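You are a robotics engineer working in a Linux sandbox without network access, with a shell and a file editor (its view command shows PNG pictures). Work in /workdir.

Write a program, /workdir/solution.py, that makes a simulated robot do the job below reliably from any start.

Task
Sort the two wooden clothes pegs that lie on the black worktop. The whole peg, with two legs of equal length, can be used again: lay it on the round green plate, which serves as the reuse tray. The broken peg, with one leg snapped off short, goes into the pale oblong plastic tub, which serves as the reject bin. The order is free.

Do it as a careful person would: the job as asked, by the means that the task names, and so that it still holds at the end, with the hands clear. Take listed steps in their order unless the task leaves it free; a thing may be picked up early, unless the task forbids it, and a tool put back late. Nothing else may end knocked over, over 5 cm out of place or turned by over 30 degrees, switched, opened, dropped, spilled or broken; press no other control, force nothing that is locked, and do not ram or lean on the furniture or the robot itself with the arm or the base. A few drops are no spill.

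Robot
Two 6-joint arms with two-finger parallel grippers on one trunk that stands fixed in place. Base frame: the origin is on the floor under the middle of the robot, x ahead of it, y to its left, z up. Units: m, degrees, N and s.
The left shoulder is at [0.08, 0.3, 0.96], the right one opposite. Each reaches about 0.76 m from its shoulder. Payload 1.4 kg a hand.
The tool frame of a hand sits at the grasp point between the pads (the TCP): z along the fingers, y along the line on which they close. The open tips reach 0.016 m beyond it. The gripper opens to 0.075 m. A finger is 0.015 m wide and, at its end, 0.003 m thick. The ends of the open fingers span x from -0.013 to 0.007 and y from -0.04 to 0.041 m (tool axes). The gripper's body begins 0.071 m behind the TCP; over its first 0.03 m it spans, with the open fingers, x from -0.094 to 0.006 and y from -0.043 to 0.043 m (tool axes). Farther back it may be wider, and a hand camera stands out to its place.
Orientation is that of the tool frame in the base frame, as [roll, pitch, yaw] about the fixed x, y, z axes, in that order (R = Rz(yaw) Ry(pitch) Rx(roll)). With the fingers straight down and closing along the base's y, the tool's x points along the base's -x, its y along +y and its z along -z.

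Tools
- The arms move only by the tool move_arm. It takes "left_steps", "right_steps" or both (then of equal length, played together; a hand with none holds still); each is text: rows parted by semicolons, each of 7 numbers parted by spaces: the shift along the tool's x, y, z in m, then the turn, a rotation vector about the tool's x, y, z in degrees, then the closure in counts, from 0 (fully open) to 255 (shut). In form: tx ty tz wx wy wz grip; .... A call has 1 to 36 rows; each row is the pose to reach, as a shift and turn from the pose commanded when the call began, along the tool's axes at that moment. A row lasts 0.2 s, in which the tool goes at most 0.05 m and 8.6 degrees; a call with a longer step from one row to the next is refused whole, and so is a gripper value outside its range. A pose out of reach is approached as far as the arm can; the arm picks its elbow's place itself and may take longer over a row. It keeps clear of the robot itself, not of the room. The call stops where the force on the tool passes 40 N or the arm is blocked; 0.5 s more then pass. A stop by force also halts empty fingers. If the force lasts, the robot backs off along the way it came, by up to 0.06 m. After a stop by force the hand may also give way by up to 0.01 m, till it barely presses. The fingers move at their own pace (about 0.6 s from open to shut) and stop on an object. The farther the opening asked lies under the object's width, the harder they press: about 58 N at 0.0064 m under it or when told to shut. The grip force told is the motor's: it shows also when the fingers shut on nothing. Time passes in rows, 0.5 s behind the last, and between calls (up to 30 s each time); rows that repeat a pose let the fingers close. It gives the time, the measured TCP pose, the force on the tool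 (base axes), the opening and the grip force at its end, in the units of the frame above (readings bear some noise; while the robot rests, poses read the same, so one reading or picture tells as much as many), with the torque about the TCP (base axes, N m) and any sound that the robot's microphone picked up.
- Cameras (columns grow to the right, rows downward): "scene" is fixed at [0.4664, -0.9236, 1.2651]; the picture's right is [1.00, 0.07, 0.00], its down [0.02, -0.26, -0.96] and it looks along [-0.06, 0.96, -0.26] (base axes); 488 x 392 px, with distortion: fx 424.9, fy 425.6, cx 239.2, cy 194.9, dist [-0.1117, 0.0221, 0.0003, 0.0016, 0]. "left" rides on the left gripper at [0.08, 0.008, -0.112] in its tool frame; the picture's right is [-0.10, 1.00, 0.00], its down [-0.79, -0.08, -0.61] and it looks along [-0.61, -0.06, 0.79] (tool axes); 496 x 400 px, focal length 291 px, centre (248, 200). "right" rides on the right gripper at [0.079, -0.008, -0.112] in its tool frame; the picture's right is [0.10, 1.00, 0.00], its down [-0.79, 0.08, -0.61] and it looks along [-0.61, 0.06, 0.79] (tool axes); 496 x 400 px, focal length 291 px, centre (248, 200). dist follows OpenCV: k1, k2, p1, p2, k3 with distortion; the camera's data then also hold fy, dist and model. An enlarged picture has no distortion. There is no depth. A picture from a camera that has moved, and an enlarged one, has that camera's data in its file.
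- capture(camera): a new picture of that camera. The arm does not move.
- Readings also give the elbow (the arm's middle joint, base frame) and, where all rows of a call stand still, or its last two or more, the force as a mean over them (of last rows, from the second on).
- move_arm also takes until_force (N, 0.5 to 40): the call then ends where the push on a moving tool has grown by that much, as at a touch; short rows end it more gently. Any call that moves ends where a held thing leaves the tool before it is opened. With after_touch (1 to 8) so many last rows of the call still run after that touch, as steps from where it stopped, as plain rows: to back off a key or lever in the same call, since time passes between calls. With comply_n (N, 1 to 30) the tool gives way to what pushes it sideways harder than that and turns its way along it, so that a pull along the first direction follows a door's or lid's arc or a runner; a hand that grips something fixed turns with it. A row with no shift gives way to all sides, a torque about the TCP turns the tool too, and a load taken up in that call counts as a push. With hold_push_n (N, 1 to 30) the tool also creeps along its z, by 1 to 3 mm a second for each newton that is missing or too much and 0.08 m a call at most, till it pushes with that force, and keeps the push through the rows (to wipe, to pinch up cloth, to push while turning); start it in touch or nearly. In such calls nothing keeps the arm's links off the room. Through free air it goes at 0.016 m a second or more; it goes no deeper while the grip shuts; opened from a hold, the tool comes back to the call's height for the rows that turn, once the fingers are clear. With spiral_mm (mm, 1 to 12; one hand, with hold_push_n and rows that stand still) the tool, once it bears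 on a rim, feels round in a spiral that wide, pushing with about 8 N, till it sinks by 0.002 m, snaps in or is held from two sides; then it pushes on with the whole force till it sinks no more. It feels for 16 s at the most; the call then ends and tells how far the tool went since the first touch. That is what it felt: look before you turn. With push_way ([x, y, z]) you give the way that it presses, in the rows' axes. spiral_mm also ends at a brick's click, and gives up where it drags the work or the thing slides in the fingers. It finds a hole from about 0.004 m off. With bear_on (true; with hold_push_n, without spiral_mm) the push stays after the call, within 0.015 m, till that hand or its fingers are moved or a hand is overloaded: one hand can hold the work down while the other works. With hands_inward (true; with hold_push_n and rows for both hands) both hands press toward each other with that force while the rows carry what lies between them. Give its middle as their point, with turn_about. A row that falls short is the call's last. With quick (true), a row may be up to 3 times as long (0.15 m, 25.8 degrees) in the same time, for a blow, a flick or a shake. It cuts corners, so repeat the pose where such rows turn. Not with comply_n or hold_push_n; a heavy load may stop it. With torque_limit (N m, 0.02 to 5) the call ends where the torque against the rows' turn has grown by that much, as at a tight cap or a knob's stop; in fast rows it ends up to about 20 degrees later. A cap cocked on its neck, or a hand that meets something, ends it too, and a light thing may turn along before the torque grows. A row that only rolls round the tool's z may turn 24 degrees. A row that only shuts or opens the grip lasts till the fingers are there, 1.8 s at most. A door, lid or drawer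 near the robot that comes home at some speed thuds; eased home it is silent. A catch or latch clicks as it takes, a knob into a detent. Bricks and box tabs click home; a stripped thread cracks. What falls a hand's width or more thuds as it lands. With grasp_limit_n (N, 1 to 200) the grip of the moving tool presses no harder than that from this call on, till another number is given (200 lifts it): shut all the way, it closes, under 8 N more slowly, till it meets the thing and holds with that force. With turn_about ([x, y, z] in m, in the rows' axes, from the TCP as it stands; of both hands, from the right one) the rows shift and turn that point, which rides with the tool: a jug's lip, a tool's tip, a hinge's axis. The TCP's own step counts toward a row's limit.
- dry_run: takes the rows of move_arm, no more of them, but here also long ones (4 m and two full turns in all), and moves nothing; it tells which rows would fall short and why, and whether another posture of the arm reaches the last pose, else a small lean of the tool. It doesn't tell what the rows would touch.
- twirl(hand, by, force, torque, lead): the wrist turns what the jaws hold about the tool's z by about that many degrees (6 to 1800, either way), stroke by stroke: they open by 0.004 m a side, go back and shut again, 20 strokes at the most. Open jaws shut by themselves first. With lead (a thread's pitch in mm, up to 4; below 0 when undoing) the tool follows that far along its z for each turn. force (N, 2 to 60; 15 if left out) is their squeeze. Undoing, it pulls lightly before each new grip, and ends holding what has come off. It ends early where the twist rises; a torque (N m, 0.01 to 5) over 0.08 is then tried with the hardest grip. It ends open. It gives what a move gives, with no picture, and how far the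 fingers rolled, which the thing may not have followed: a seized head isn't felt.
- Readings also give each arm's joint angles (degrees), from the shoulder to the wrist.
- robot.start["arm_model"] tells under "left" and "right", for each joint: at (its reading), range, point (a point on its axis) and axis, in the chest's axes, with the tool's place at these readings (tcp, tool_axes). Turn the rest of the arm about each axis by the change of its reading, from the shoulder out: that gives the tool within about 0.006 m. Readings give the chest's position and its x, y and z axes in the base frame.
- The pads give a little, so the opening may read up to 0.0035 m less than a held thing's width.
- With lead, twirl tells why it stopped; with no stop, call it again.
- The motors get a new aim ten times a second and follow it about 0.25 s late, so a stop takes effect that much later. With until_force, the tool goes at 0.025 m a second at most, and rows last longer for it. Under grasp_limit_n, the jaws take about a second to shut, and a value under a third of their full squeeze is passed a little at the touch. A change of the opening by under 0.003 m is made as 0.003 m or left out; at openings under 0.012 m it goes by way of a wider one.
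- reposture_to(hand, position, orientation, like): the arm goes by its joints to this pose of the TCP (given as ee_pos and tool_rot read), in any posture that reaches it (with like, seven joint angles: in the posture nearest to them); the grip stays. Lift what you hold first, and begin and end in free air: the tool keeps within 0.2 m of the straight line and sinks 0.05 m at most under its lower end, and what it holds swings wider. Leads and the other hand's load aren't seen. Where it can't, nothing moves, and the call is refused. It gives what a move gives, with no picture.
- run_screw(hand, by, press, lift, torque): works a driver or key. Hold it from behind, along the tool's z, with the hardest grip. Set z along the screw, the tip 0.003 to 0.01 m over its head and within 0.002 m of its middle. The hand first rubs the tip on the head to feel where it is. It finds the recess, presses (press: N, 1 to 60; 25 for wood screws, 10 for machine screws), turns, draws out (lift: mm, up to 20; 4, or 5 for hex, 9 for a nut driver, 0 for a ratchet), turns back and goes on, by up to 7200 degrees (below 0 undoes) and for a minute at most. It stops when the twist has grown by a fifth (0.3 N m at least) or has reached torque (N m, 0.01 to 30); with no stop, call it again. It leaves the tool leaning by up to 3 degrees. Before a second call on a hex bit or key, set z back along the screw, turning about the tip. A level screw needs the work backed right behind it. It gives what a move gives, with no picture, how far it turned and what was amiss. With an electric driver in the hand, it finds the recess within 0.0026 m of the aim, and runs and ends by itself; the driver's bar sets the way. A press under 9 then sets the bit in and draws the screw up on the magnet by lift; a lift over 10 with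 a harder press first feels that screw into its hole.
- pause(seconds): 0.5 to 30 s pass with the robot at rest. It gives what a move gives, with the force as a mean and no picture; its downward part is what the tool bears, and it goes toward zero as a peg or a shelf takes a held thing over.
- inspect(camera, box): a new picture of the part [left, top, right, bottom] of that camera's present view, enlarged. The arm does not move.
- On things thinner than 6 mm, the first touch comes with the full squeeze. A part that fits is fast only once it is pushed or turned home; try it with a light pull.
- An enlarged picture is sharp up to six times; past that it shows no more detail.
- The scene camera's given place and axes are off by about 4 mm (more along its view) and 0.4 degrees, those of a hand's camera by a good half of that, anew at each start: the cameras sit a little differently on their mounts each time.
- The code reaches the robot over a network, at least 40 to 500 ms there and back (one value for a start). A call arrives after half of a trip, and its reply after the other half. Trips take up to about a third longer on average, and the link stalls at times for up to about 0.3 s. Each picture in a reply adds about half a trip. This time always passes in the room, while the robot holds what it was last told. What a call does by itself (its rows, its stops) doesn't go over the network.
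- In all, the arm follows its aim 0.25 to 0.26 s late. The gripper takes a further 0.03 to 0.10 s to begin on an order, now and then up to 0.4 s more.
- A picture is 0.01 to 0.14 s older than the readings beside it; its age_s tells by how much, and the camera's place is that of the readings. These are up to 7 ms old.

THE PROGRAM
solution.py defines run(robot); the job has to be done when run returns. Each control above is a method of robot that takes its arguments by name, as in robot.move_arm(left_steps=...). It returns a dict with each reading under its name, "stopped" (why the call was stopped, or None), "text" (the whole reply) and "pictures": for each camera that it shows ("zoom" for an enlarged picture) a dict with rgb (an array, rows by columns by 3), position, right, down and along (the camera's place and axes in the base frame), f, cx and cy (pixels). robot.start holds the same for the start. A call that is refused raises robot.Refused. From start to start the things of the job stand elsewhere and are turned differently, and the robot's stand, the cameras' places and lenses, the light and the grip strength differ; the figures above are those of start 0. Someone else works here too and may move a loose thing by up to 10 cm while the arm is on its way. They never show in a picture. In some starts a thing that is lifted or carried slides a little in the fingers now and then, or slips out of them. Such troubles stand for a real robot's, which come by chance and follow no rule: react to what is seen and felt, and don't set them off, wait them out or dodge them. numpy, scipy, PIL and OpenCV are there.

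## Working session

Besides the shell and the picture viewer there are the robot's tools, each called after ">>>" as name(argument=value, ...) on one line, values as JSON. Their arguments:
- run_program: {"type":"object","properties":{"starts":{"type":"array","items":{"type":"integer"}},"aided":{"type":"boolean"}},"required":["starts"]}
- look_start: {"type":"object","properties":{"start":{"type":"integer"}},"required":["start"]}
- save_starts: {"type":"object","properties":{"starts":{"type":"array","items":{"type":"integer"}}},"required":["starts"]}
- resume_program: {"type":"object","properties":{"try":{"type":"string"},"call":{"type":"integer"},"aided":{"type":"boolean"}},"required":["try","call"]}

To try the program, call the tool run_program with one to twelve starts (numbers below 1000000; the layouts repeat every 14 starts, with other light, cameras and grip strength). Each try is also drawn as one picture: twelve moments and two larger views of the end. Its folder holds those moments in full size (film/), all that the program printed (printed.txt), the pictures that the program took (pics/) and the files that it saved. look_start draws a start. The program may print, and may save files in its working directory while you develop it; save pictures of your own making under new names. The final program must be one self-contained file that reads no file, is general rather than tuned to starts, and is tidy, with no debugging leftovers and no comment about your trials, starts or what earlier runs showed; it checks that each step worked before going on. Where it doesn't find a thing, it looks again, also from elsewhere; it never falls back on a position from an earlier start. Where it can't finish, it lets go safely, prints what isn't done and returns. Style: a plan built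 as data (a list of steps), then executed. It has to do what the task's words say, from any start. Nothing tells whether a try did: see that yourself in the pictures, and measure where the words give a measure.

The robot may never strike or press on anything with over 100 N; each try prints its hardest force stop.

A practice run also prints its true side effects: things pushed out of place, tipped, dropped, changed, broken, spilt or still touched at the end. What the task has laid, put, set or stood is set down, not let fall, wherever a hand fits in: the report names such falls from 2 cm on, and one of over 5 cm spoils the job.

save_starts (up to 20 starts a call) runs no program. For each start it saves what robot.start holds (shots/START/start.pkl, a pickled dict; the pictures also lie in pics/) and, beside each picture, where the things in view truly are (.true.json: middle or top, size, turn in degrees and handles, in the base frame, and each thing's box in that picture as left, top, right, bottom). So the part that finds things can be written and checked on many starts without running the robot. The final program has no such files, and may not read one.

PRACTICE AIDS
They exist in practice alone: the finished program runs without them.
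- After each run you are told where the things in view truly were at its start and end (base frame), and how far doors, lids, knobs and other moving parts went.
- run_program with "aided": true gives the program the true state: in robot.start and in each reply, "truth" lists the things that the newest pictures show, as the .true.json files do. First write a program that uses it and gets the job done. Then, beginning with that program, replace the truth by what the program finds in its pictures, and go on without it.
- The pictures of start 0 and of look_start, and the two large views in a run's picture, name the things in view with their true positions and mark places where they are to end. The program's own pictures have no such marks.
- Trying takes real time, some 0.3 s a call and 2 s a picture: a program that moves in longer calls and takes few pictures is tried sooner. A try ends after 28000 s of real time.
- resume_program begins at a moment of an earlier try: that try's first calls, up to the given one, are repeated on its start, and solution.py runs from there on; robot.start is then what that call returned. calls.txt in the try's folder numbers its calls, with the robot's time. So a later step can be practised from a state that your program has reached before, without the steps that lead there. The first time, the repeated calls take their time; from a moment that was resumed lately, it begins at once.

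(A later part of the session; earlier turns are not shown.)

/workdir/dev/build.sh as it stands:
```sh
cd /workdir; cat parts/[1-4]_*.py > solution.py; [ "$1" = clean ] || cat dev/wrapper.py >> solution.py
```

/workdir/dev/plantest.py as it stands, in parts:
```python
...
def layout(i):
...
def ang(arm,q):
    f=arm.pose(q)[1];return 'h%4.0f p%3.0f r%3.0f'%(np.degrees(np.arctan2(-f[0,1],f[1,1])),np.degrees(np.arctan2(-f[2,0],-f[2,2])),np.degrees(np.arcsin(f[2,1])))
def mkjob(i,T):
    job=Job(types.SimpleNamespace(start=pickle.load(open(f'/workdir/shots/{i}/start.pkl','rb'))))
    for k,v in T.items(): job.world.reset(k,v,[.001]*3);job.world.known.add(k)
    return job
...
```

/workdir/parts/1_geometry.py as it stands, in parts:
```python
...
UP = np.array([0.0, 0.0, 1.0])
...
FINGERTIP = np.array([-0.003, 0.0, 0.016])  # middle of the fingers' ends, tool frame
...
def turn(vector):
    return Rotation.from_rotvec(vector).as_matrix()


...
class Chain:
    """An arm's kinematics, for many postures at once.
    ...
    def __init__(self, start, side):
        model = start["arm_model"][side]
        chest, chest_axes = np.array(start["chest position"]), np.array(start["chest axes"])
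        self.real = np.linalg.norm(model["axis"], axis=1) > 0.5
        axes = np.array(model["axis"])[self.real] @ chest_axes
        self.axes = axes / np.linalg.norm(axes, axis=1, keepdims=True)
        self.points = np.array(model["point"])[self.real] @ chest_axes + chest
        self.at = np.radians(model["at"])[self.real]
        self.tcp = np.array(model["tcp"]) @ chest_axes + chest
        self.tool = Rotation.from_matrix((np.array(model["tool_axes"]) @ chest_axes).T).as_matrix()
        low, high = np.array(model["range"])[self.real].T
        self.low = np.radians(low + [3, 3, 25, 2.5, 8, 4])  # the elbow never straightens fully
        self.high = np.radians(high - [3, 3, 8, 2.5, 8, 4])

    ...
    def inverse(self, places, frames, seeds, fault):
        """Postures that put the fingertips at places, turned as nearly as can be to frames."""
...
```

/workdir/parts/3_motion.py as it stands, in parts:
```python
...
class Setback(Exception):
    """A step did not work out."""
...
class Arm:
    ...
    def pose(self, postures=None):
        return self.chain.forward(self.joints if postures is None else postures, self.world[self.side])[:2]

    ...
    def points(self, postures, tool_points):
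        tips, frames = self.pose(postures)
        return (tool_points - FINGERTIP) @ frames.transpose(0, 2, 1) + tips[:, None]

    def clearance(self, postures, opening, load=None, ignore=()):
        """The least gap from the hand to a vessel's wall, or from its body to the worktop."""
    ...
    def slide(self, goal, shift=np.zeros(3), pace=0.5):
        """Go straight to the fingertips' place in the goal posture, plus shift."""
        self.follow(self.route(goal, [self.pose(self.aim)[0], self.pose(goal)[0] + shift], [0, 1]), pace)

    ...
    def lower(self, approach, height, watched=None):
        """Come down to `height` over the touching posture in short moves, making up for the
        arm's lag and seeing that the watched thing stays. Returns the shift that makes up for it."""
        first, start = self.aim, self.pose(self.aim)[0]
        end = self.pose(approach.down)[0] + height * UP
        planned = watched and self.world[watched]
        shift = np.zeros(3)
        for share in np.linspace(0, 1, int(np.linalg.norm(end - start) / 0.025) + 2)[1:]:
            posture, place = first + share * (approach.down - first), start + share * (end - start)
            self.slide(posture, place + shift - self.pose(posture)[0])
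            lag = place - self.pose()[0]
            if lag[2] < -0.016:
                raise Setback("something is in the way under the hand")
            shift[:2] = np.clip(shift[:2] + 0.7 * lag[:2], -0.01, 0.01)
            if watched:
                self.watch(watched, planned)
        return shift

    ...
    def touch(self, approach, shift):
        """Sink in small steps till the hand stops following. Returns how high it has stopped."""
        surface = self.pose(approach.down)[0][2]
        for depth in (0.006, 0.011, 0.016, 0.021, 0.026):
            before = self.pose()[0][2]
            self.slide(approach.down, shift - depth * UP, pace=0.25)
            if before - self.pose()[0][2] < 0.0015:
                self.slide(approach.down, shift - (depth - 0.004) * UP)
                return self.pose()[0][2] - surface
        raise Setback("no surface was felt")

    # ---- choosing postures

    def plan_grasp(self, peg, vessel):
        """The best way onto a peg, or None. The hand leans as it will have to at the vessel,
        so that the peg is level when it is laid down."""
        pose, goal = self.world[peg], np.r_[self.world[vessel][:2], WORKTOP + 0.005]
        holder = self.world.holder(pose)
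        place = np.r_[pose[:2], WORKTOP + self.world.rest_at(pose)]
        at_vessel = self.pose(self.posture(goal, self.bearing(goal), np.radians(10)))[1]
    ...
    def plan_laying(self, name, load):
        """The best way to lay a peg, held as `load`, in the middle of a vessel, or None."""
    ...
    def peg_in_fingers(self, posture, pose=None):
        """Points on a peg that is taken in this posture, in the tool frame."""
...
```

```bash
cd /workdir && export OMP_NUM_THREADS=1 OPENBLAS_NUM_THREADS=1 && cat > dev/cmd.py <<'E'
import sys,pickle
exec(open('/workdir/parts/1_geometry.py').read())
def table(run,side):
    L=pickle.load(open(f'/workdir/runs/{run}/log.pkl','rb'));ch=Chain(L[0],side);ch.low=ch.low-np.radians([0,0,24,0,0,0])
    def meas(r): return np.array(r[side+'_ee_pos']),Rotation.from_euler('xyz',r[side+'_tool_rot'],degrees=True).as_matrix()
    p,R=meas(L[0]);out={}
    for i,r in enumerate(L):
        if r.get('call')=='move_arm' and side+'_steps' in r['args']:
            v=np.array(r['args'][side+'_steps'].split(';')[-1].split(),float)
            p=p+R@v[:3];R=R@turn(np.radians(v[3:6]))
            q=np.radians(r[side+'_joint angles'])[ch.real]
            qc=ch.inverse((p+R@FINGERTIP)[None],R[None],q,np.zeros(9))[0]
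            out[i]=(p.copy(),meas(r)[0],np.degrees(qc),np.degrees(q),np.array(r[side+'_ft_force']),r['time'],r['args'][side+'_steps'].count(';')+1)
            if r['stopped'] or 'out of reach' in r['text']: p,R=meas(r)
    return out,L
if __name__=='__main__':
    out,L=table(sys.argv[1],sys.argv[3]);a,b=map(int,sys.argv[2].split('-'))
    np.set_printoptions(precision=1,suppress=True,linewidth=200)
    for i,(p,m,qc,q,F,t,n) in out.items():
        if a<=i<=b: print(i,'n%d'%n,'read-cmd mm',(m-p)*1e3,'cmd J',qc[1:4],'read-cmd J',q-qc,'F',F)
E
python dev/cmd.py 012_start11 44-80 right; echo; python dev/cmd.py 012_start16 50-72 right; python - <<'E'
import pickle
L=pickle.load(open('/workdir/runs/012_start11/log.pkl','rb'))
print(L[0]['arm_model']['right']['range']); print(L[56]['text'][:400]);print(L[62]['text'][:100])
E
```

```text
45 n6 read-cmd mm [ 0.4  1.4 11. ] cmd J [  6.  112.4  34.4] read-cmd J [ 0.3 -1.  -1.3  1.6  0.3  0.3] F [-0.1  2.4  6.9]
46 n3 read-cmd mm [ 0.2  1.4 15.7] cmd J [  6.3 113.3  33.3] read-cmd J [ 0.3 -1.5 -1.9  2.3  0.3  0.3] F [ 0.4  1.1 10.7]
47 n3 read-cmd mm [ 0.3  1.4 12. ] cmd J [  6.5 111.9  35. ] read-cmd J [ 0.2 -1.7 -0.5  0.7 -0.   0. ] F [-1.5  0.8  6.7]
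48 n3 read-cmd mm [ 0.6 -1.8 11.6] cmd J [  6.  112.6  34.2] read-cmd J [ 0.  -1.2 -1.2  1.5  0.8 -0.1] F [0.4 0.6 4.2]
49 n5 read-cmd mm [-1.4 -1.9 -2.5] cmd J [  4.6 106.8  41.1] read-cmd J [-0.1  0.2  0.3  0.   0.2 -0.2] F [-3.  -0.7 -2.2]
50 n19 read-cmd mm [-2.1  0.8  2.6] cmd J [26.7 65.  51.9] read-cmd J [ 0.2 -0.7  0.5 -0.1  0.3  0.5] F [-6.4  0.6 -3. ]
52 n31 read-cmd mm [-0.1  0.3  4.8] cmd J [47.6 29.5 66.4] read-cmd J [ 0.  -0.4 -0.2 -0.1 -0.   0.1] F [-7.2 -1.9 -3.8]
54 n4 read-cmd mm [-1.5  0.6  4.4] cmd J [51.  28.1 67.3] read-cmd J [ 0.1 -0.5 -0.1  0.3 -0.   0.1] F [-8.  -0.9 -4.2]
56 n4 read-cmd mm [ 0.5  2.1 13.9] cmd J [53.4 28.6 66.5] read-cmd J [ 0.1 -1.2 -0.6 -0.  -0.1  0.1] F [11.7  2.2  3.4]
57 n5 read-cmd mm [-1.4  0.8  7.3] cmd J [47.7 29.6 65.4] read-cmd J [ 0.1 -0.7 -0.2  0.2 -0.   0.1] F [-7.  -0.1 -4.7]
58 n31 read-cmd mm [-0.5  0.8  7.2] cmd J [26.  66.7 49.3] read-cmd J [ 0.1 -0.7 -0.3  0.1 -0.   0. ] F [5.7 1.1 2.7]
60 n31 read-cmd mm [-0.8  0.3 20. ] cmd J [47.7 29.6 65.3] read-cmd J [-0.  -1.6 -0.8 -0.1 -0.   0. ] F [-7.8  0.2 -4. ]
62 n4 read-cmd mm [-0.8 -0.1 22.6] cmd J [49.6 31.  64.5] read-cmd J [ 0.  -2.  -0.8  0.2 -0.   0. ] F [-5.1  0.  -2.3]
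63 n4 read-cmd mm [-1.   0.3  3. ] cmd J [48.2 28.7 65.5] read-cmd J [ 0.  -0.3 -0.1  0.1 -0.   0. ] F [6.9 0.1 2.1]
64 n31 read-cmd mm [0.4 0.1 8. ] cmd J [26.3 66.1 50.2] read-cmd J [ 0.1 -0.7 -0.4 -0.  -0.   0. ] F [6.1 0.3 1.3]
66 n31 read-cmd mm [-1.2  0.4 18.2] cmd J [48.  28.9 65.8] read-cmd J [ 0.  -1.5 -0.7  0.  -0.   0.1] F [-9.2 -2.3 -4.5]
68 n4 read-cmd mm [-1.   0.2 13.9] cmd J [50.6 28.9 66. ] read-cmd J [ 0.  -1.2 -0.5  0.2 -0.   0.1] F [6.4 0.7 3.7]
70 n4 read-cmd mm [ 0.8  0.  18.9] cmd J [52.7 29.9 65.2] read-cmd J [ 0.  -1.5 -0.8 -0.   0.   0. ] F [3.7 0.9 3.3]
71 n6 read-cmd mm [-0.5  0.1  4.3] cmd J [48.4 28.2 65.8] read-cmd J [ 0.1 -0.4 -0.2  0.  -0.   0. ] F [10.8  0.8  4.4]
72 n31 read-cmd mm [-0.1 -0.1  7.6] cmd J [26.  66.6 49.6] read-cmd J [ 0.  -0.7 -0.3  0.  -0.   0. ] F [5.7 1.2 2.1]
74 n32 read-cmd mm [-1.8 -0.7 21.8] cmd J [47.5 29.9 64.9] read-cmd J [-0.  -1.9 -0.8  0.1  0.   0. ] F [-9.8 -1.2 -4.3]
76 n4 read-cmd mm [-0.6  0.7 21.1] cmd J [49.9 30.2 64.9] read-cmd J [ 0.  -1.8 -0.8  0.1 -0.   0.1] F [-9.4 -1.8 -4.1]
77 n4 read-cmd mm [-0.8 -0.7 12.2] cmd J [48.4 28.1 65.8] read-cmd J [-0.  -1.  -0.5  0.   0.   0. ] F [4.  0.7 2.8]
78 n31 read-cmd mm [ 0.3 -0.5  7.3] cmd J [25.6 67.1 49.4] read-cmd J [-0.1 -0.6 -0.3 -0.   0.   0. ] F [5.7 1.1 2.7]
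80 n32 read-cmd mm [-1.4 -0.7 20. ] cmd J [47.6 29.5 65.3] read-cmd J [-0.1 -1.7 -0.8  0.1  0.   0. ] F [-9.3 -1.8 -5.4]

50 n3 read-cmd mm [-1.8  1.8 11. ] cmd J [45.7 56.9 75.6] read-cmd J [ 0.4 -1.3 -0.2  0.7  0.1 -0.2] F [-3.8 -3.2  2.1]
51 n3 read-cmd mm [-2.4  0.9 10.7] cmd J [45.7 56.9 75.6] read-cmd J [ 0.3 -1.3 -0.1  0.8  0.2 -0.2] F [0.3 0.4 4. ]
52 n8 read-cmd mm [ 0.  -1.1 -1.7] cmd J [44.7 51.4 81.1] read-cmd J [-0.1  0.2  0.1 -0.   0.2  0. ] F [-2.2 -2.6 -2.1]
53 n22 read-cmd mm [ 0.5  1.7 -1.7] cmd J [45.5 31.6 83. ] read-cmd J [ 0.3  0.6 -0.5  0.2  0.5  0.3] F [-3.1 -1.1 -2. ]
54 n21 read-cmd mm [-0.1  1.5 -6.8] cmd J [32.6 57.7 52.5] read-cmd J [ 0.4  1.2 -0.7  0.8  0.7  0.7] F [ 1.3  1.4 -0.5]
56 n27 read-cmd mm [-0.5  1.7  2.3] cmd J [51.1 25.9 64.8] read-cmd J [ 0.1 -0.2 -0.1 -0.1  0.   0.1] F [1.7 1.2 1.8]
58 n4 read-cmd mm [0.2 1.4 6.9] cmd J [53.3 26.3 64.6] read-cmd J [ 0.1 -0.5 -0.3 -0.1  0.   0. ] F [-10.5  -3.8  -3.8]
60 n4 read-cmd mm [-2.3  1.2  1.8] cmd J [54.9 28.3 63.4] read-cmd J [ 0.2 -0.3  0.1  0.3 -0.  -0. ] F [-4.3 -0.9 -1.1]
62 n4 read-cmd mm [-1.9  0.9  3.4] cmd J [57.1 29.  62.2] read-cmd J [ 0.1 -0.4  0.   0.3 -0.  -0.1] F [-5.2 -1.8 -1.4]
64 n5 read-cmd mm [0.9 1.6 6.6] cmd J [59.6 27.9 62.6] read-cmd J [ 0.1 -0.5 -0.3 -0.1  0.  -0.1] F [-11.7  -3.8  -3.2]
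65 n3 read-cmd mm [1.5 1.8 8.6] cmd J [60.  28.2 62.3] read-cmd J [ 0.2 -0.6 -0.4 -0.1  0.1 -0.2] F [4.1 2.5 3.9]
66 n3 read-cmd mm [ 1.8  1.5 12.1] cmd J [60.1 28.9 61.7] read-cmd J [ 0.1 -0.9 -0.5 -0.1  0.  -0.1] F [-5.3 -1.7  1.8]
67 n3 read-cmd mm [1.4 1.9 8.7] cmd J [60.7 27.  63. ] read-cmd J [ 0.1 -0.7 -0.4 -0.1  0.  -0.1] F [-8.3 -2.6 -1.3]
69 n3 read-cmd mm [ 2.7  3.2 10. ] cmd J [59.9 28.5 62.1] read-cmd J [ 0.2 -0.6 -0.6 -0.5 -0.  -0. ] F [10.4  3.   5.3]
70 n10 read-cmd mm [ 0.6  0.6 -7.9] cmd J [51.2 25.8 64. ] read-cmd J [ 0.1  0.7  0.3 -0.1 -0.   0. ] F [-0.4 -0.7 -1.9]
71 n4 read-cmd mm [ 0.5  1.3 -4.8] cmd J [50.  25.4 64. ] read-cmd J [ 0.1  0.4  0.1 -0.1 -0.   0. ] F [3.6 0.7 1.1]
[[-148.0, 173.0], [-88.0, 118.0], [0.0, 0.0], [2.0, 175.0], [-88.0, 88.0], [2.0, 178.0], [-118.0, 118.0]]
time: 106.8
left_ee_pos: [0.2408, 0.31, 1.1169]
left_tool_rot: [177.7, 27.6, 175.0]
left_ft_force: [0.1, -0.3, -0.6]
left_wrist_torque: [0.0, 0.01, -0.01]
left_opening: 0.0
left_gripper_force: 40.3
left_joint angles: [-2.7, -25.4, 0.0, 92.2, 85.5, 88.7, -6.8]
left_elbow: [-0.0329, 0.2961, 1.198]
right_ee_pos: [0.6096, -0.2222, 0.9976]
right_tool_rot: [177.2, 33.2, -175.7]
right_ft_force: [11.7, 2.
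time: 125.9
left_ee_pos: [0.2408, 0.3099, 1.1168]
left_tool_rot: [177.7, 27.6, 175.0]
left_ft_force:
```

```bash
cd /workdir && export OMP_NUM_THREADS=1 OPENBLAS_NUM_THREADS=1 && cat > dev/plantest2.py <<'E'
import sys
exec(open('/workdir/dev/plantest.py').read().split("if __name__")[0])
for i in (2,11,1,3,13,5,9):
  for low in (27,36,42,48):
    T=layout(i);job=mkjob(i,T)
    for a in job.arms: a.chain.low[2]=np.radians(low)
    for peg,v in(('second peg','tub'),):
        res=[]
        for arm in job.arms:
            g=arm.plan_grasp(peg,v);ld=g and arm.peg_in_fingers(g.down);l=g and arm.plan_laying(v,ld)
            if l: res.append((g.cost+l.cost,'%2d low%d %s grasp c%4.1f %s e%.0f| lay c%4.1f %s e%.0f (up %s e%.0f) gap %.0f fall %.0f'%(i,low,arm.side[0],g.cost,ang(arm,g.down),np.degrees(g.above[2]),l.cost,ang(arm,l.down),np.degrees(l.down[2]),ang(arm,l.above),np.degrees(l.above[2]),min(arm.clearance((l.above+s*(l.down-l.above))[None],.027,ld)[0] for s in (0,.35,.7,1))*1e3,(arm.points(l.down[None],ld)[0,:,2].mean()-.9195)*1e3)))
        print(min(res)[1] if res else (i,low,'NONE'))
E
python dev/plantest2.py
```

```text
 2 low27 r grasp c 2.9 h -59 p 30 r  0 e45| lay c 7.0 h  -2 p 32 r -0 e29 (up h  -1 p 40 r  2 e27) gap 12 fall 2
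 2 low36 r grasp c 2.9 h -59 p 30 r  0 e45| lay c 8.0 h  -2 p 33 r  0 e36 (up h  -1 p 41 r  3 e36) gap 11 fall 2
 2 low42 r grasp c 2.9 h -59 p 30 r  0 e45| lay c 9.3 h  -2 p 34 r  1 e42 (up h  -0 p 42 r  3 e42) gap 10 fall 3
 2 low48 r grasp c 2.9 h -59 p 30 r  0 e48| lay c11.0 h  -1 p 36 r  1 e48 (up h   0 p 44 r  4 e48) gap 9 fall 4
11 low27 r grasp c 1.5 h  -5 p 30 r -0 e111| lay c 7.2 h   8 p 24 r  0 e27 (up h   8 p 33 r  0 e27) gap 12 fall 3
11 low36 r grasp c 1.5 h  -5 p 30 r  0 e111| lay c 6.7 h   8 p 25 r  0 e36 (up h   8 p 34 r  0 e36) gap 12 fall 2
11 low42 r grasp c 1.5 h  -5 p 30 r  0 e111| lay c 7.5 h   8 p 27 r  0 e42 (up h   8 p 36 r  0 e42) gap 11 fall 2
11 low48 r grasp c 1.5 h  -5 p 30 r  0 e111| lay c 9.6 h   8 p 28 r  0 e48 (up h   8 p 37 r  0 e48) gap 9 fall 2
 1 low27 r grasp c 1.1 h -20 p 15 r  0 e91| lay c 2.4 h  31 p 16 r -0 e42 (up h  31 p 23 r -2 e27) gap 18 fall 1
 1 low36 r grasp c 1.1 h -20 p 15 r  0 e91| lay c 2.6 h  31 p 16 r -0 e42 (up h  31 p 24 r -3 e36) gap 18 fall 1
 1 low42 r grasp c 1.1 h -20 p 15 r  0 e91| lay c 2.7 h  31 p 16 r -0 e42 (up h  30 p 26 r -3 e42) gap 18 fall 1
 1 low48 r grasp c 1.1 h -20 p 22 r  0 e99| lay c 2.6 h  31 p 24 r  0 e63 (up h  31 p 28 r -1 e48) gap 17 fall 2
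 3 low27 r grasp c 1.5 h  -7 p 22 r -0 e79| lay c 2.8 h  -2 p 24 r -0 e67 (up h  -2 p 24 r  0 e37) gap 16 fall 2
 3 low36 r grasp c 1.4 h  -7 p 22 r -0 e79| lay c 2.8 h  -2 p 24 r -0 e67 (up h  -2 p 24 r  0 e37) gap 16 fall 2
 3 low42 r grasp c 1.3 h  -7 p 22 r -0 e79| lay c 2.8 h  -2 p 24 r -0 e67 (up h  -2 p 25 r  0 e42) gap 16 fall 2
 3 low48 r grasp c 1.3 h  -7 p 22 r  0 e79| lay c 2.8 h  -2 p 24 r -0 e67 (up h  -2 p 27 r  1 e48) gap 16 fall 2
13 low27 r grasp c 1.6 h  77 p 15 r -0 e71| lay c 3.0 h -18 p 16 r  0 e43 (up h -17 p 22 r  3 e27) gap 17 fall 1
13 low36 r grasp c 1.7 h  77 p 15 r -0 e71| lay c 3.2 h -18 p 16 r  0 e43 (up h -17 p 23 r  4 e36) gap 17 fall 1
13 low42 r grasp c 1.7 h  77 p 15 r -0 e71| lay c 3.3 h -18 p 16 r  0 e43 (up h -17 p 25 r  5 e42) gap 17 fall 1
13 low48 r grasp c 1.7 h  77 p 22 r -0 e81| lay c 3.5 h -18 p 17 r  1 e48 (up h -16 p 26 r  6 e48) gap 19 fall 3
 5 low27 r grasp c 3.6 h  86 p 15 r -0 e83| lay c 8.0 h  31 p 16 r -0 e64 (up h  31 p 17 r -1 e36) gap 10 fall 1
 5 low36 r grasp c 3.6 h  86 p 15 r -0 e83| lay c 7.5 h   1 p  8 r -0 e45 (up h  -4 p 17 r -7 e36) gap 12 fall 4
 5 low42 r grasp c 3.6 h  86 p 15 r -0 e83| lay c 6.8 h  31 p 16 r -0 e64 (up h  31 p 18 r -1 e42) gap 11 fall 1
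 5 low48 r grasp c 3.6 h  86 p 15 r -0 e83| lay c 5.9 h  31 p 16 r -0 e64 (up h  31 p 20 r -2 e48) gap 12 fall 1
 9 low27 r grasp c 2.8 h -61 p 22 r  0 e94| lay c 2.3 h  -7 p 24 r -0 e81 (up h  -7 p 24 r  0 e59) gap 16 fall 2
 9 low36 r grasp c 2.8 h -61 p 22 r  0 e94| lay c 2.3 h  -7 p 24 r -0 e81 (up h  -7 p 24 r  0 e59) gap 16 fall 2
 9 low42 r grasp c 2.8 h -61 p 22 r  0 e94| lay c 2.3 h  -7 p 24 r -0 e81 (up h  -7 p 24 r  0 e59) gap 16 fall 2
 9 low48 r grasp c 2.8 h -61 p 22 r  0 e94| lay c 2.3 h  -7 p 24 r -0 e81 (up h  -7 p 24 r  0 e59) gap 16 fall 2
```

```bash
cd /workdir && export OMP_NUM_THREADS=1 OPENBLAS_NUM_THREADS=1 && python - <<'E'
p='parts/1_geometry.py'; s=open(p).read()
s=s.replace("self.low = np.radians(low + [3, 3, 25, 2.5, 8, 4])  # the elbow never straightens fully",
"self.low = np.radians(low + [3, 3, 40, 2.5, 8, 4])  # a straight elbow is unsteady")
open(p,'w').write(s)
p='parts/3_motion.py'; s=open(p).read()
s=s.replace('''            self.slide(posture, place + shift - self.pose(posture)[0])
            lag = place - self.pose()[0]
            if lag[2] < -0.016:
''','''            before = self.pose()[0][2]
            self.slide(posture, place + shift - self.pose(posture)[0])
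            lag = place - self.pose()[0]
            if lag[2] < -0.016 and before - self.pose()[0][2] < 0.008:
''')
old=s[s.index('        surface = self.pose(approach.down)[0][2]\n        for depth'):s.index('    # ---- choosing postures')]
s=s.replace(old,'''        surface = self.pose(approach.down)[0][2]
        height, stalls = self.pose()[0][2] - surface, 0
        for depth in np.arange(0.006, 0.04, 0.005):
            self.slide(approach.down, shift - depth * UP, pace=0.25)
            before, height = height, self.pose()[0][2] - surface
            stalls = stalls + 1 if before - height < 0.0015 else 0
            if stalls > (height > 0.007):  # so high up, it may be friction alone
                self.slide(approach.down, shift - (depth - 0.004 * stalls) * UP)
                return height
            if height < -0.015:
                break
        raise Setback("no surface was felt")

''')
open(p,'w').write(s)
E
grep -h touch runs/012_*/notes.txt | cut -c1-110; grep -h "grip 0.0 " runs/012_*/notes.txt | awk '{printf "%s ",$6}'; sh dev/build.sh
```

```text
 17  33.8 touch h=0.9 xy err [0.7 0.2] pitch 35 roll -2 head 59 cost 1.4 F [5.9, 5.5, 6.4]
 33  64.1 touch h=-1.9 xy err [6.1 4.2] pitch 34 roll -0 head 34 cost 0.3 F [5.3, 3.9, 7.2]
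 47  85.5 touch h=5.4 xy err [-0.2 -0.2] pitch 23 roll 0 head -4 cost 0.1 F [0.4, 1.1, 10.7]
132 325.9 touch h=11.8 xy err [1.8 0.7] pitch 25 roll 1 head -5 cost 0.1 F [-2.0, 1.1, 6.3]
 17  27.2 touch h=8.7 xy err [ 2.5 -1.9] pitch 31 roll -0 head -18 cost 0.1 F [-0.6, -0.6, 9.9]
 30  49.9 touch h=5.6 xy err [ 0.2 -0.6] pitch 33 roll 0 head -38 cost 0.3 F [3.4, -3.1, 5.1]
 55  90.5 touch h=0.1 xy err [ 1.4 -0.3] pitch 16 roll 0 head -18 cost 0.2 F [0.5, 1.0, 8.1]
 70 113.3 touch h=-1.3 xy err [0.1 0.6] pitch 16 roll 0 head 19 cost 4.1 F [3.2, -0.3, 6.5]
 19  33.9 touch h=0.1 xy err [-0.3 -1.7] pitch 23 roll 0 head -36 cost 0.1 F [0.3, 1.9, 6.2]
 32  59.8 touch h=2.1 xy err [ 1.7 -1.6] pitch 25 roll -0 head -28 cost 0.3 F [-7.4, 4.4, -0.7]
 48  89.3 touch h=-0.9 xy err [0.6 0.7] pitch 15 roll 0 head -20 cost 0.2 F [2.3, 1.5, 7.4]
 63 121.0 touch h=-0.6 xy err [1.1 0.5] pitch 16 roll -0 head 32 cost 1.0 F [-2.3, -0.4, 2.1]
 20  31.0 touch h=-1.9 xy err [ 1.1 -0.3] pitch 15 roll -1 head 77 cost 1.1 F [5.2, 0.2, 8.8]
 34  54.3 touch h=0.1 xy err [-0.4 -0.3] pitch 16 roll 0 head -16 cost 0.1 F [3.1, -0.4, 7.7]
 50  77.8 touch h=4.4 xy err [-0.1 -0.5] pitch 38 roll 0 head -59 cost 1.6 F [0.8, 0.8, 4.6]
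 67 108.8 touch h=-2.3 xy err [3.5 0.5] pitch 30 roll 3 head -11 cost 4.2 F [-5.3, -1.7, 1.8]
 19  33.7 touch h=-0.0 xy err [ 0.6 -0.9] pitch 15 roll 2 head -86 cost 2.0 F [4.8, -0.3, 4.1]
 32  59.5 touch h=1.7 xy err [ 1.5 -1.6] pitch 17 roll -0 head -31 cost 0.1 F [-2.8, 1.6, 2.6]
 48  87.3 touch h=7.2 xy err [3.5 1. ] pitch 23 roll 0 head -8 cost 0.4 F [-2.1, -0.7, 6.2]
 63 118.9 touch h=3.6 xy err [1.8 0.4] pitch 24 roll -0 head -2 cost 1.1 F [0.8, 0.7, 5.3]
 17  32.5 touch h=-0.4 xy err [0.5 1.3] pitch 22 roll -0 head 100 cost 0.7 F [4.9, 2.5, 6.2]
 30  58.7 touch h=0.3 xy err [ 1.2 -0.7] pitch 24 roll -0 head 22 cost 0.2 F [4.2, 1.2, 5.4]
 44  81.7 touch h=5.9 xy err [ 2.7 -3.1] pitch 16 roll -1 head 27 cost 0.6 F [-10.5, 2.5, 0.7]
 60 108.7 touch h=-0.4 xy err [ 0.4 -0.5] pitch 17 roll 0 head -21 cost 1.0 F [-0.1, -0.7, 4.0]
 21  34.1 touch h=-1.4 xy err [-0.   0.2] pitch 22 roll -0 head 35 cost 0.4 F [0.8, -1.8, 6.8]
 34  62.4 touch h=3.1 xy err [0.8 0.5] pitch 24 roll 0 head -30 cost 0.2 F [1.2, -0.1, 4.6]
 50  94.1 touch h=1.6 xy err [0.3 0.5] pitch 22 roll 1 head -83 cost 3.1 F [4.2, 2.4, 7.3]
 66 130.3 touch h=0.4 xy err [1.2 0.1] pitch 16 roll -0 head 32 cost 6.1 F [5.6, -0.9, 6.1]
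 17  30.6 touch h=4.4 xy err [ 0.8 -0.9] pitch 15 roll 1 head -91 cost 1.0 F [4.3, -0.4, 10.5]
 30  58.2 touch h=5.5 xy err [0.9 0.1] pitch 16 roll 0 head -35 cost 0.1 F [4.8, -3.4, 8.2]
 52 108.0 touch h=3.6 xy err [0.7 0.1] pitch 15 roll -1 head 102 cost 1.4 F [3.8, 0.6, 9.1]
 67 137.3 touch h=2.6 xy err [ 1.2 -0.2] pitch 17 roll -0 head 31 cost 6.4 F [4.8, -0.5, 6.1]
0.0119 0.0129 0.0121 0.0128 0.0122 0.0127 0.0122 0.0129 0.0122 0.0128 0.012 0.0131 0.0119 0.0128 0.0122 0.0129 
```

>>> run_program(starts=[11,25,21,22,23,24], aided=true)

```text
start 11: the program ran to its end; ended at 141 s after 75 calls; force stops 0; side effects: none; picture: runs/013_start11/film.png
truly, at the start (base frame, m): wooden clothes peg middle [0.472, 0.159, 0.914], turned -122.0 degrees; side plate top [0.514, 0.003, 0.915], turned -92.0 degrees; broken clothes peg middle [0.418, -0.225, 0.915], turned 175.0 degrees; empty food tub middle [0.611, -0.226, 0.94], turned -84.0 degrees; hob front left knob middle [0.46, 0.5, 0.93], turned to 0.0 degrees (shut 0.0, open 160.0); hob back left knob middle [0.577, 0.5, 0.93], turned to 0.0 degrees (shut 0.0, open 160.0); double oven main temperature dial middle [0.35, 0.575, 0.798], turned to 0.0 degrees (shut 0.0, open 260.0); side plate middle [0.514, 0.003, 0.921], turned -92.0 degrees; wooden canister lid middle [0.738, 0.216, 1.034], turned -90.0 degrees; orange canister middle [0.738, 0.216, 0.971], turned -76.0 degrees
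truly, at the end (base frame, m): wooden clothes peg middle [0.519, -0.002, 0.919], turned 146.0 degrees; side plate top [0.514, 0.003, 0.915], turned -92.0 degrees; broken clothes peg middle [0.608, -0.227, 0.919], turned -173.0 degrees; empty food tub middle [0.611, -0.226, 0.94], turned -84.0 degrees; hob front left knob middle [0.46, 0.5, 0.93], turned to 0.0 degrees (shut 0.0, open 160.0); hob back left knob middle [0.577, 0.5, 0.93], turned to 0.0 degrees (shut 0.0, open 160.0)
truly, parts that move: hob front left knob turns from 0 (shut) to 160 (open) degrees: 0 at the start, 0 to 0 on the way, 0 at the end; hob back left knob turns from 0 (shut) to 160 (open) degrees: 0 at the start, 0 to 0 on the way, 0 at the end; double oven main temperature dial turns from 0 (shut) to 260 (open) degrees: 0 at the start, 0 to 0 on the way, 0 at the end; pan top drawer slides from 0 (shut) to 445 (open) mm: 0 at the start, 0 to 0 on the way, 0 at the end; hob back right knob turns from 0 (shut) to 160 (open) degrees: 0 at the start, 0 to 0 on the way, 0 at the end; pan middle drawer slides from 0 (shut) to 445 (open) mm: 0 at the start, 0 to 0 on the way, 0 at the end; kettle lid turns from 0 (shut) to 82 (open) degrees: -0 at the start, -0 to -0 on the way, -0 at the end; kettle switch turns from 0 (shut) to 14 (open) degrees: 0 at the start, 0 to 0 on the way, 0 at the end
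The whole peg is in the plate.
The broken peg is in the tub.

start 25: the program ran to its end; ended at 109 s after 72 calls; force stops 0; side effects: none; picture: runs/013_start25/film.png
truly, at the start (base frame, m): wooden clothes peg middle [0.472, 0.159, 0.914], turned -122.0 degrees; side plate top [0.514, 0.003, 0.915], turned -92.0 degrees; broken clothes peg middle [0.418, -0.225, 0.915], turned 175.0 degrees; empty food tub middle [0.611, -0.226, 0.94], turned -84.0 degrees; hob front left knob middle [0.46, 0.5, 0.93], turned to 0.0 degrees (shut 0.0, open 160.0); double oven main temperature dial middle [0.35, 0.575, 0.798], turned to 0.0 degrees (shut 0.0, open 260.0); side plate middle [0.514, 0.003, 0.921], turned -92.0 degrees; wooden canister lid middle [0.738, 0.216, 1.034], turned -90.0 degrees; orange canister middle [0.738, 0.216, 0.971], turned -76.0 degrees
truly, at the end (base frame, m): wooden clothes peg middle [0.523, 0.01, 0.919], turned -146.0 degrees; side plate top [0.514, 0.003, 0.915], turned -92.0 degrees; broken clothes peg middle [0.605, -0.225, 0.919], turned -172.0 degrees; empty food tub middle [0.611, -0.227, 0.94], turned -84.0 degrees; hob front left knob middle [0.46, 0.5, 0.93], turned to 0.0 degrees (shut 0.0, open 160.0); hob back left knob middle [0.577, 0.5, 0.93], turned to 0.0 degrees (shut 0.0, open 160.0)
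truly, parts that move: hob front left knob turns from 0 (shut) to 160 (open) degrees: 0 at the start, 0 to 0 on the way, 0 at the end; double oven main temperature dial turns from 0 (shut) to 260 (open) degrees: 0 at the start, 0 to 0 on the way, 0 at the end; hob back left knob turns from 0 (shut) to 160 (open) degrees: 0 at the start, 0 to 0 on the way, 0 at the end; pan top drawer slides from 0 (shut) to 445 (open) mm: 0 at the start, 0 to 0 on the way, 0 at the end; hob back right knob turns from 0 (shut) to 160 (open) degrees: 0 at the start, 0 to 0 on the way, 0 at the end; kettle lid turns from 0 (shut) to 82 (open) degrees: -0 at the start, -0 to -0 on the way, -0 at the end; kettle switch turns from 0 (shut) to 14 (open) degrees: 0 at the start, 0 to 0 on the way, 0 at the end
The whole peg is in the plate.
The broken peg is in the tub.

start 21: the program ran to its end; ended at 134 s after 77 calls; force stops 0; side effects: none; picture: runs/013_start21/film.png
truly, at the start (base frame, m): wooden clothes peg middle [0.424, 0.221, 0.914], turned -171.0 degrees; side plate top [0.505, 0.088, 0.915], turned 173.0 degrees; broken clothes peg middle [0.355, -0.293, 0.915], turned -76.0 degrees; empty food tub middle [0.47, -0.139, 0.94], turned 84.0 degrees; hob front left knob middle [0.46, 0.4, 0.93], turned to 0.0 degrees (shut 0.0, open 160.0); double oven main temperature dial middle [0.35, 0.475, 0.798], turned to 0.0 degrees (shut 0.0, open 260.0); hob back left knob middle [0.577, 0.4, 0.93], turned to 0.0 degrees (shut 0.0, open 160.0); side plate middle [0.505, 0.088, 0.921], turned 173.0 degrees; double oven main function dial middle [0.35, 0.575, 0.798], turned to 0.0 degrees (shut 0.0, open 180.0); wooden canister lid middle [0.7, 0.262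, 1.034], turned -90.0 degrees; orange canister middle [0.7, 0.262, 0.971], turned -76.0 degrees; wooden canister lid middle [0.7, 0.163, 1.034], turned -90.0 degrees; orange canister middle [0.7, 0.163, 0.971], turned -76.0 degrees
truly, at the end (base frame, m): wooden clothes peg middle [0.507, 0.09, 0.919], turned 154.0 degrees; side plate top [0.505, 0.088, 0.915], turned 173.0 degrees; broken clothes peg middle [0.473, -0.138, 0.919], turned 81.0 degrees; empty food tub middle [0.469, -0.139, 0.94], turned 84.0 degrees; hob front left knob middle [0.46, 0.4, 0.93], turned to 0.0 degrees (shut 0.0, open 160.0); hob back left knob middle [0.577, 0.4, 0.93], turned to 0.0 degrees (shut 0.0, open 160.0); side plate middle [0.505, 0.088, 0.921], turned 173.0 degrees
truly, parts that move: hob front left knob turns from 0 (shut) to 160 (open) degrees: 0 at the start, 0 to 0 on the way, 0 at the end; double oven main temperature dial turns from 0 (shut) to 260 (open) degrees: 0 at the start, 0 to 0 on the way, 0 at the end; hob back left knob turns from 0 (shut) to 160 (open) degrees: 0 at the start, 0 to 0 on the way, 0 at the end; double oven main function dial turns from 0 (shut) to 180 (open) degrees: 0 at the start, 0 to 0 on the way, 0 at the end; hob back right knob turns from 0 (shut) to 160 (open) degrees: 0 at the start, 0 to 0 on the way, 0 at the end; pan top drawer slides from 0 (shut) to 445 (open) mm: 0 at the start, 0 to 0 on the way, 0 at the end; hob front right knob turns from 0 (shut) to 160 (open) degrees: 0 at the start, 0 to 0 on the way, 0 at the end
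The whole peg is in the plate.
The broken peg is in the tub.

start 22: the program ran to its end; ended at 136 s after 77 calls; force stops 0; side effects: none; picture: runs/013_start22/film.png
truly, at the start (base frame, m): wooden clothes peg middle [0.535, 0.195, 0.914], turned 17.0 degrees; side plate top [0.472, -0.006, 0.915], turned -97.0 degrees; broken clothes peg middle [0.383, -0.21, 0.915], turned -128.0 degrees; empty food tub middle [0.517, -0.205, 0.94], turned 134.0 degrees; side plate middle [0.472, -0.006, 0.921], turned -97.0 degrees; espresso machine power button middle [0.576, -0.561, 1.162], slid to -0.0 (shut 0.0, open 0.003); espresso machine single shot button middle [0.576, -0.603, 1.162], slid to -0.0 (shut 0.0, open 0.003); hob front left knob middle [0.46, 0.65, 0.93], turned to 0.0 degrees (shut 0.0, open 160.0); espresso machine double shot button middle [0.576, -0.645, 1.162], slid to -0.0 (shut 0.0, open 0.003); wooden canister lid middle [0.7, 0.176, 1.034], turned -90.0 degrees; orange canister middle [0.7, 0.176, 0.971], turned -76.0 degrees; pan top drawer middle [0.569, 0.141, 0.744], slid to 0.0 (shut 0.0, open 0.445); steel frothing jug middle [0.636, -0.583, 0.993], turned -90.0 degrees
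truly, at the end (base frame, m): wooden clothes peg middle [0.476, -0.009, 0.919], turned -37.0 degrees; side plate top [0.472, -0.006, 0.915], turned -97.0 degrees; broken clothes peg middle [0.514, -0.208, 0.919], turned 132.0 degrees; empty food tub middle [0.516, -0.206, 0.94], turned 134.0 degrees; espresso machine power button middle [0.576, -0.561, 1.162], slid to -0.0 (shut 0.0, open 0.003); side plate middle [0.472, -0.006, 0.921], turned -97.0 degrees; hob front left knob middle [0.46, 0.65, 0.93], turned to 0.0 degrees (shut 0.0, open 160.0); espresso machine single shot button middle [0.576, -0.603, 1.162], slid to -0.0 (shut 0.0, open 0.003)
truly, parts that move: espresso machine power button slides from 0 (shut) to 3 (open) mm: -0 at the start, -0 to -0 on the way, -0 at the end; espresso machine single shot button slides from 0 (shut) to 3 (open) mm: -0 at the start, -0 to -0 on the way, -0 at the end; hob front left knob turns from 0 (shut) to 160 (open) degrees: 0 at the start, 0 to 0 on the way, 0 at the end; espresso machine double shot button slides from 0 (shut) to 3 (open) mm: -0 at the start, -0 to -0 on the way, -0 at the end; pan top drawer slides from 0 (shut) to 445 (open) mm: 0 at the start, 0 to 0 on the way, 0 at the end; brew head seal slides from 0 (shut) to 12 (open) mm: 0 at the start, 0 to 0 on the way, 0 at the end; brew head clamp lever turns from 0 (shut) to 80 (open) degrees: 0 at the start, 0 to 0 on the way, 0 at the end; kettle lid turns from 0 (shut) to 82 (open) degrees: -0 at the start, -0 to -0 on the way, -0 at the end
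The whole peg is in the plate.
The broken peg is in the tub.

start 23: the program ran to its end; ended at 130 s after 74 calls; force stops 0; side effects: none; picture: runs/013_start23/film.png
truly, at the start (base frame, m): wooden clothes peg middle [0.487, 0.142, 0.914], turned 72.0 degrees; side plate top [0.52, -0.044, 0.915], turned -90.0 degrees; broken clothes peg middle [0.401, -0.26, 0.915], turned -61.0 degrees; empty food tub middle [0.521, -0.272, 0.94], turned 175.0 degrees; hob front left knob middle [0.46, 0.55, 0.93], turned to 0.0 degrees (shut 0.0, open 160.0); hob back left knob middle [0.577, 0.55, 0.93], turned to 0.0 degrees (shut 0.0, open 160.0); espresso machine power button middle [0.576, -0.661, 1.162], slid to -0.0 (shut 0.0, open 0.003); side plate middle [0.52, -0.044, 0.921], turned -90.0 degrees; espresso machine single shot button middle [0.576, -0.703, 1.162], slid to -0.0 (shut 0.0, open 0.003)
truly, at the end (base frame, m): wooden clothes peg middle [0.524, -0.048, 0.919], turned 142.0 degrees; side plate top [0.52, -0.044, 0.915], turned -90.0 degrees; broken clothes peg middle [0.523, -0.273, 0.919], turned -6.0 degrees; empty food tub middle [0.524, -0.272, 0.94], turned 175.0 degrees; hob front left knob middle [0.46, 0.55, 0.93], turned to 0.0 degrees (shut 0.0, open 160.0); side plate middle [0.52, -0.044, 0.921], turned -90.0 degrees
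truly, parts that move: hob front left knob turns from 0 (shut) to 160 (open) degrees: 0 at the start, 0 to 0 on the way, 0 at the end; hob back left knob turns from 0 (shut) to 160 (open) degrees: 0 at the start, 0 to 0 on the way, 0 at the end; espresso machine power button slides from 0 (shut) to 3 (open) mm: -0 at the start, -0 to -0 on the way, -0 at the end; espresso machine single shot button slides from 0 (shut) to 3 (open) mm: -0 at the start, -0 to -0 on the way, -0 at the end; pan top drawer slides from 0 (shut) to 445 (open) mm: 0 at the start, 0 to 0 on the way, 0 at the end; hob back right knob turns from 0 (shut) to 160 (open) degrees: 0 at the start, 0 to 0 on the way, 0 at the end; kettle switch turns from 0 (shut) to 14 (open) degrees: 0 at the start, 0 to 0 on the way, 0 at the end; kettle lid turns from 0 (shut) to 82 (open) degrees: -0 at the start, -0 to -0 on the way, -0 at the end
The whole peg is in the plate.
The broken peg is in the tub.

start 24: the program ran to its end; ended at 147 s after 77 calls; force stops 0; side effects: none; picture: runs/013_start24/film.png
truly, at the start (base frame, m): wooden clothes peg middle [0.508, 0.109, 0.914], turned 137.0 degrees; side plate top [0.504, -0.077, 0.915], turned -176.0 degrees; broken clothes peg middle [0.367, -0.223, 0.915], turned -53.0 degrees; empty food tub middle [0.509, -0.343, 0.94], turned -133.0 degrees; hob front left knob middle [0.46, 0.45, 0.93], turned to 0.0 degrees (shut 0.0, open 160.0); hob back left knob middle [0.577, 0.45, 0.93], turned to 0.0 degrees (shut 0.0, open 160.0); double oven main temperature dial middle [0.35, 0.525, 0.798], turned to 0.0 degrees (shut 0.0, open 260.0); hob back right knob middle [0.693, 0.45, 0.93], turned to 0.0 degrees (shut 0.0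, open 160.0); wooden canister lid middle [0.7, 0.109, 1.035], turned -90.0 degrees; side plate middle [0.504, -0.077, 0.921], turned -176.0 degrees; orange canister middle [0.7, 0.109, 0.971], turned -76.0 degrees
truly, at the end (base frame, m): wooden clothes peg middle [0.507, -0.084, 0.919], turned 139.0 degrees; side plate top [0.504, -0.077, 0.915], turned -176.0 degrees; broken clothes peg middle [0.505, -0.343, 0.919], turned 45.0 degrees; empty food tub middle [0.507, -0.341, 0.94], turned -133.0 degrees; hob front left knob middle [0.46, 0.45, 0.93], turned to 0.0 degrees (shut 0.0, open 160.0); side plate middle [0.504, -0.077, 0.921], turned -176.0 degrees; hob back left knob middle [0.577, 0.45, 0.93], turned to 0.0 degrees (shut 0.0, open 160.0)
truly, parts that move: hob front left knob turns from 0 (shut) to 160 (open) degrees: 0 at the start, 0 to 0 on the way, 0 at the end; hob back left knob turns from 0 (shut) to 160 (open) degrees: 0 at the start, 0 to 0 on the way, 0 at the end; double oven main temperature dial turns from 0 (shut) to 260 (open) degrees: 0 at the start, 0 to 0 on the way, 0 at the end; hob back right knob turns from 0 (shut) to 160 (open) degrees: 0 at the start, 0 to 0 on the way, 0 at the end; pan top drawer slides from 0 (shut) to 445 (open) mm: 0 at the start, 0 to 0 on the way, 0 at the end; kettle lid turns from 0 (shut) to 82 (open) degrees: -0 at the start, -0 to -0 on the way, -0 at the end
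The whole peg is in the plate.
The broken peg is in the tub.
```

```bash
cd /workdir && export OMP_NUM_THREADS=1 OPENBLAS_NUM_THREADS=1 && cat > dev/moves.py <<'E'
import sys,pickle,glob,numpy as np
N={'side plate':'plate','empty food tub':'tub','wooden clothes peg':'whole','broken clothes peg':'broken'}
for d in sorted(sum([glob.glob(f'/workdir/runs/{a}*/log.pkl') for a in sys.argv[1:]],[])):
    L=pickle.load(open(d,'rb'));T={};held=set();out=[]
    for i,r in enumerate(L):
        if r.get('call')=='move_arm' and 'grasp_limit_n' in r['args']:
            s='left' if 'left_steps' in r['args'] else 'right';p=np.array(r[s+'_ee_pos'][:2])
            held.add(min([k for k in ('whole','broken') if k in T],key=lambda k:np.linalg.norm(T[k][:2]-p)))
        for t in r.get('truth',[]):
            if t['name'] in N and 'centre' in t:
                k=N[t['name']];n=np.r_[t['centre'],t['yaw']]
                if k in T and k not in held and np.linalg.norm(n[:2]-T[k][:2])>.008: out.append('%s@%d %s->%s d%.0f'%(k,i,T[k][[0,1,3]],n[[0,1,3]],1e3*np.linalg.norm(n[:2]-T[k][:2])))
                T[k]=n
    if out: print(d.split('/')[-2],*out,'| pl',T['plate'][:2],'tub',T['tub'][[0,1,3]])
E
python dev/moves.py 00 01; grep -h touch runs/013_*/notes.txt | awk '{printf "%s ",$4}'
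```

```text
005_start5 broken@59 [ 0.421 -0.251 93.   ]->[ 0.569 -0.291 87.   ] d153 broken@61 [ 0.57  -0.291 87.   ]->[ 0.525 -0.295 88.   ] d45 | pl [0.52  0.038] tub [ 0.522 -0.292 91.   ]
006_start12 tub@34 [  0.526  -0.184 -18.   ]->[  0.58   -0.183 -18.   ] d54 | pl [0.499 0.031] tub [  0.58   -0.183 -18.   ]
006_start8 tub@34 [  0.517  -0.205 134.   ]->[  0.576  -0.185 133.   ] d62 | pl [ 0.472 -0.006] tub [  0.576  -0.185 133.   ]
007_start0 whole@9 [4.33e-01 9.10e-02 1.62e+02]->[4.71e-01 1.32e-01 1.57e+02] d56 whole@11 [4.73e-01 1.34e-01 1.57e+02]->[4.85e-01 1.48e-01 1.59e+02] d18 | pl [ 0.52  -0.061] tub [   0.413   -0.241 -102.   ]
008_start1 whole@11 [  0.404   0.22  144.   ]->[  0.443   0.177 145.   ] d58 whole@13 [  0.446   0.173 145.   ]->[  0.472   0.146 145.   ] d37 | pl [0.558 0.044] tub [   0.553   -0.203 -149.   ]
008_start3 whole@13 [ 0.552  0.269 94.   ]->[ 0.61   0.192 94.   ] d96 | pl [0.467 0.055] tub [ 0.554 -0.23   0.   ]
008_start4 tub@43 [  0.432  -0.311 -25.   ]->[  0.421  -0.268 -17.   ] d44 | pl [ 0.529 -0.115] tub [  0.421  -0.27  -16.   ]
008_start5 broken@36 [ 0.42  -0.249 96.   ]->[ 0.408 -0.302 98.   ] d54 | pl [0.52  0.038] tub [ 0.522 -0.292 91.   ]
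009_start11 whole@9 [   0.472    0.159 -122.   ]->[   0.567    0.168 -133.   ] d95 | pl [0.514 0.003] tub [  0.611  -0.225 -84.   ]
009_start12 whole@9 [0.362 0.198 2.   ]->[0.393 0.145 6.   ] d61 | pl [0.499 0.031] tub [  0.527  -0.18  -19.   ]
009_start13 whole@11 [  0.401   0.164 -75.   ]->[  0.455   0.189 -69.   ] d60 | pl [0.574 0.204] tub [  0.547  -0.194 165.   ]
012_start14 broken@40 [  0.43   -0.386 -17.   ]->[  0.38   -0.358 -18.   ] d57 | pl [ 0.52  -0.062] tub [   0.416   -0.242 -102.   ]
012_start16 whole@9 [ 0.442  0.388 80.   ]->[ 0.479  0.347 78.   ] d55 | pl [0.442 0.198] tub [ 6.22e-01 -1.18e-01  1.73e+02]
012_start19 whole@9 [ 0.377  0.17  19.   ]->[ 0.373  0.228 33.   ] d58 whole@10 [ 0.373  0.228 33.   ]->[ 0.372  0.241 31.   ] d13 whole@11 [ 0.372  0.241 31.   ]->[ 0.369  0.266 34.   ] d25 | pl [0.52  0.038] tub [ 0.522 -0.292 91.   ]
012_start20 broken@38 [  0.391  -0.249 101.   ]->[  0.395  -0.188 101.   ] d61 broken@39 [  0.395  -0.188 101.   ]->[  0.397  -0.164 101.   ] d24 | pl [0.465 0.022] tub [ 0.515 -0.284 93.   ]
013_start24 broken@38 [  0.367  -0.223 -53.   ]->[  0.395  -0.284 -52.   ] d67 | pl [ 0.504 -0.077] tub [   0.507   -0.341 -133.   ]
h=2.5 h=2.7 h=2.2 h=0.0 h=-2.7 h=-1.3 h=-2.1 h=-2.9 h=2.5 h=4.1 h=4.6 h=2.5 h=-1.3 h=2.0 h=6.3 h=3.9 h=1.0 h=4.7 h=4.5 h=2.8 h=1.6 h=1.9 h=4.3 h=-0.5 
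```

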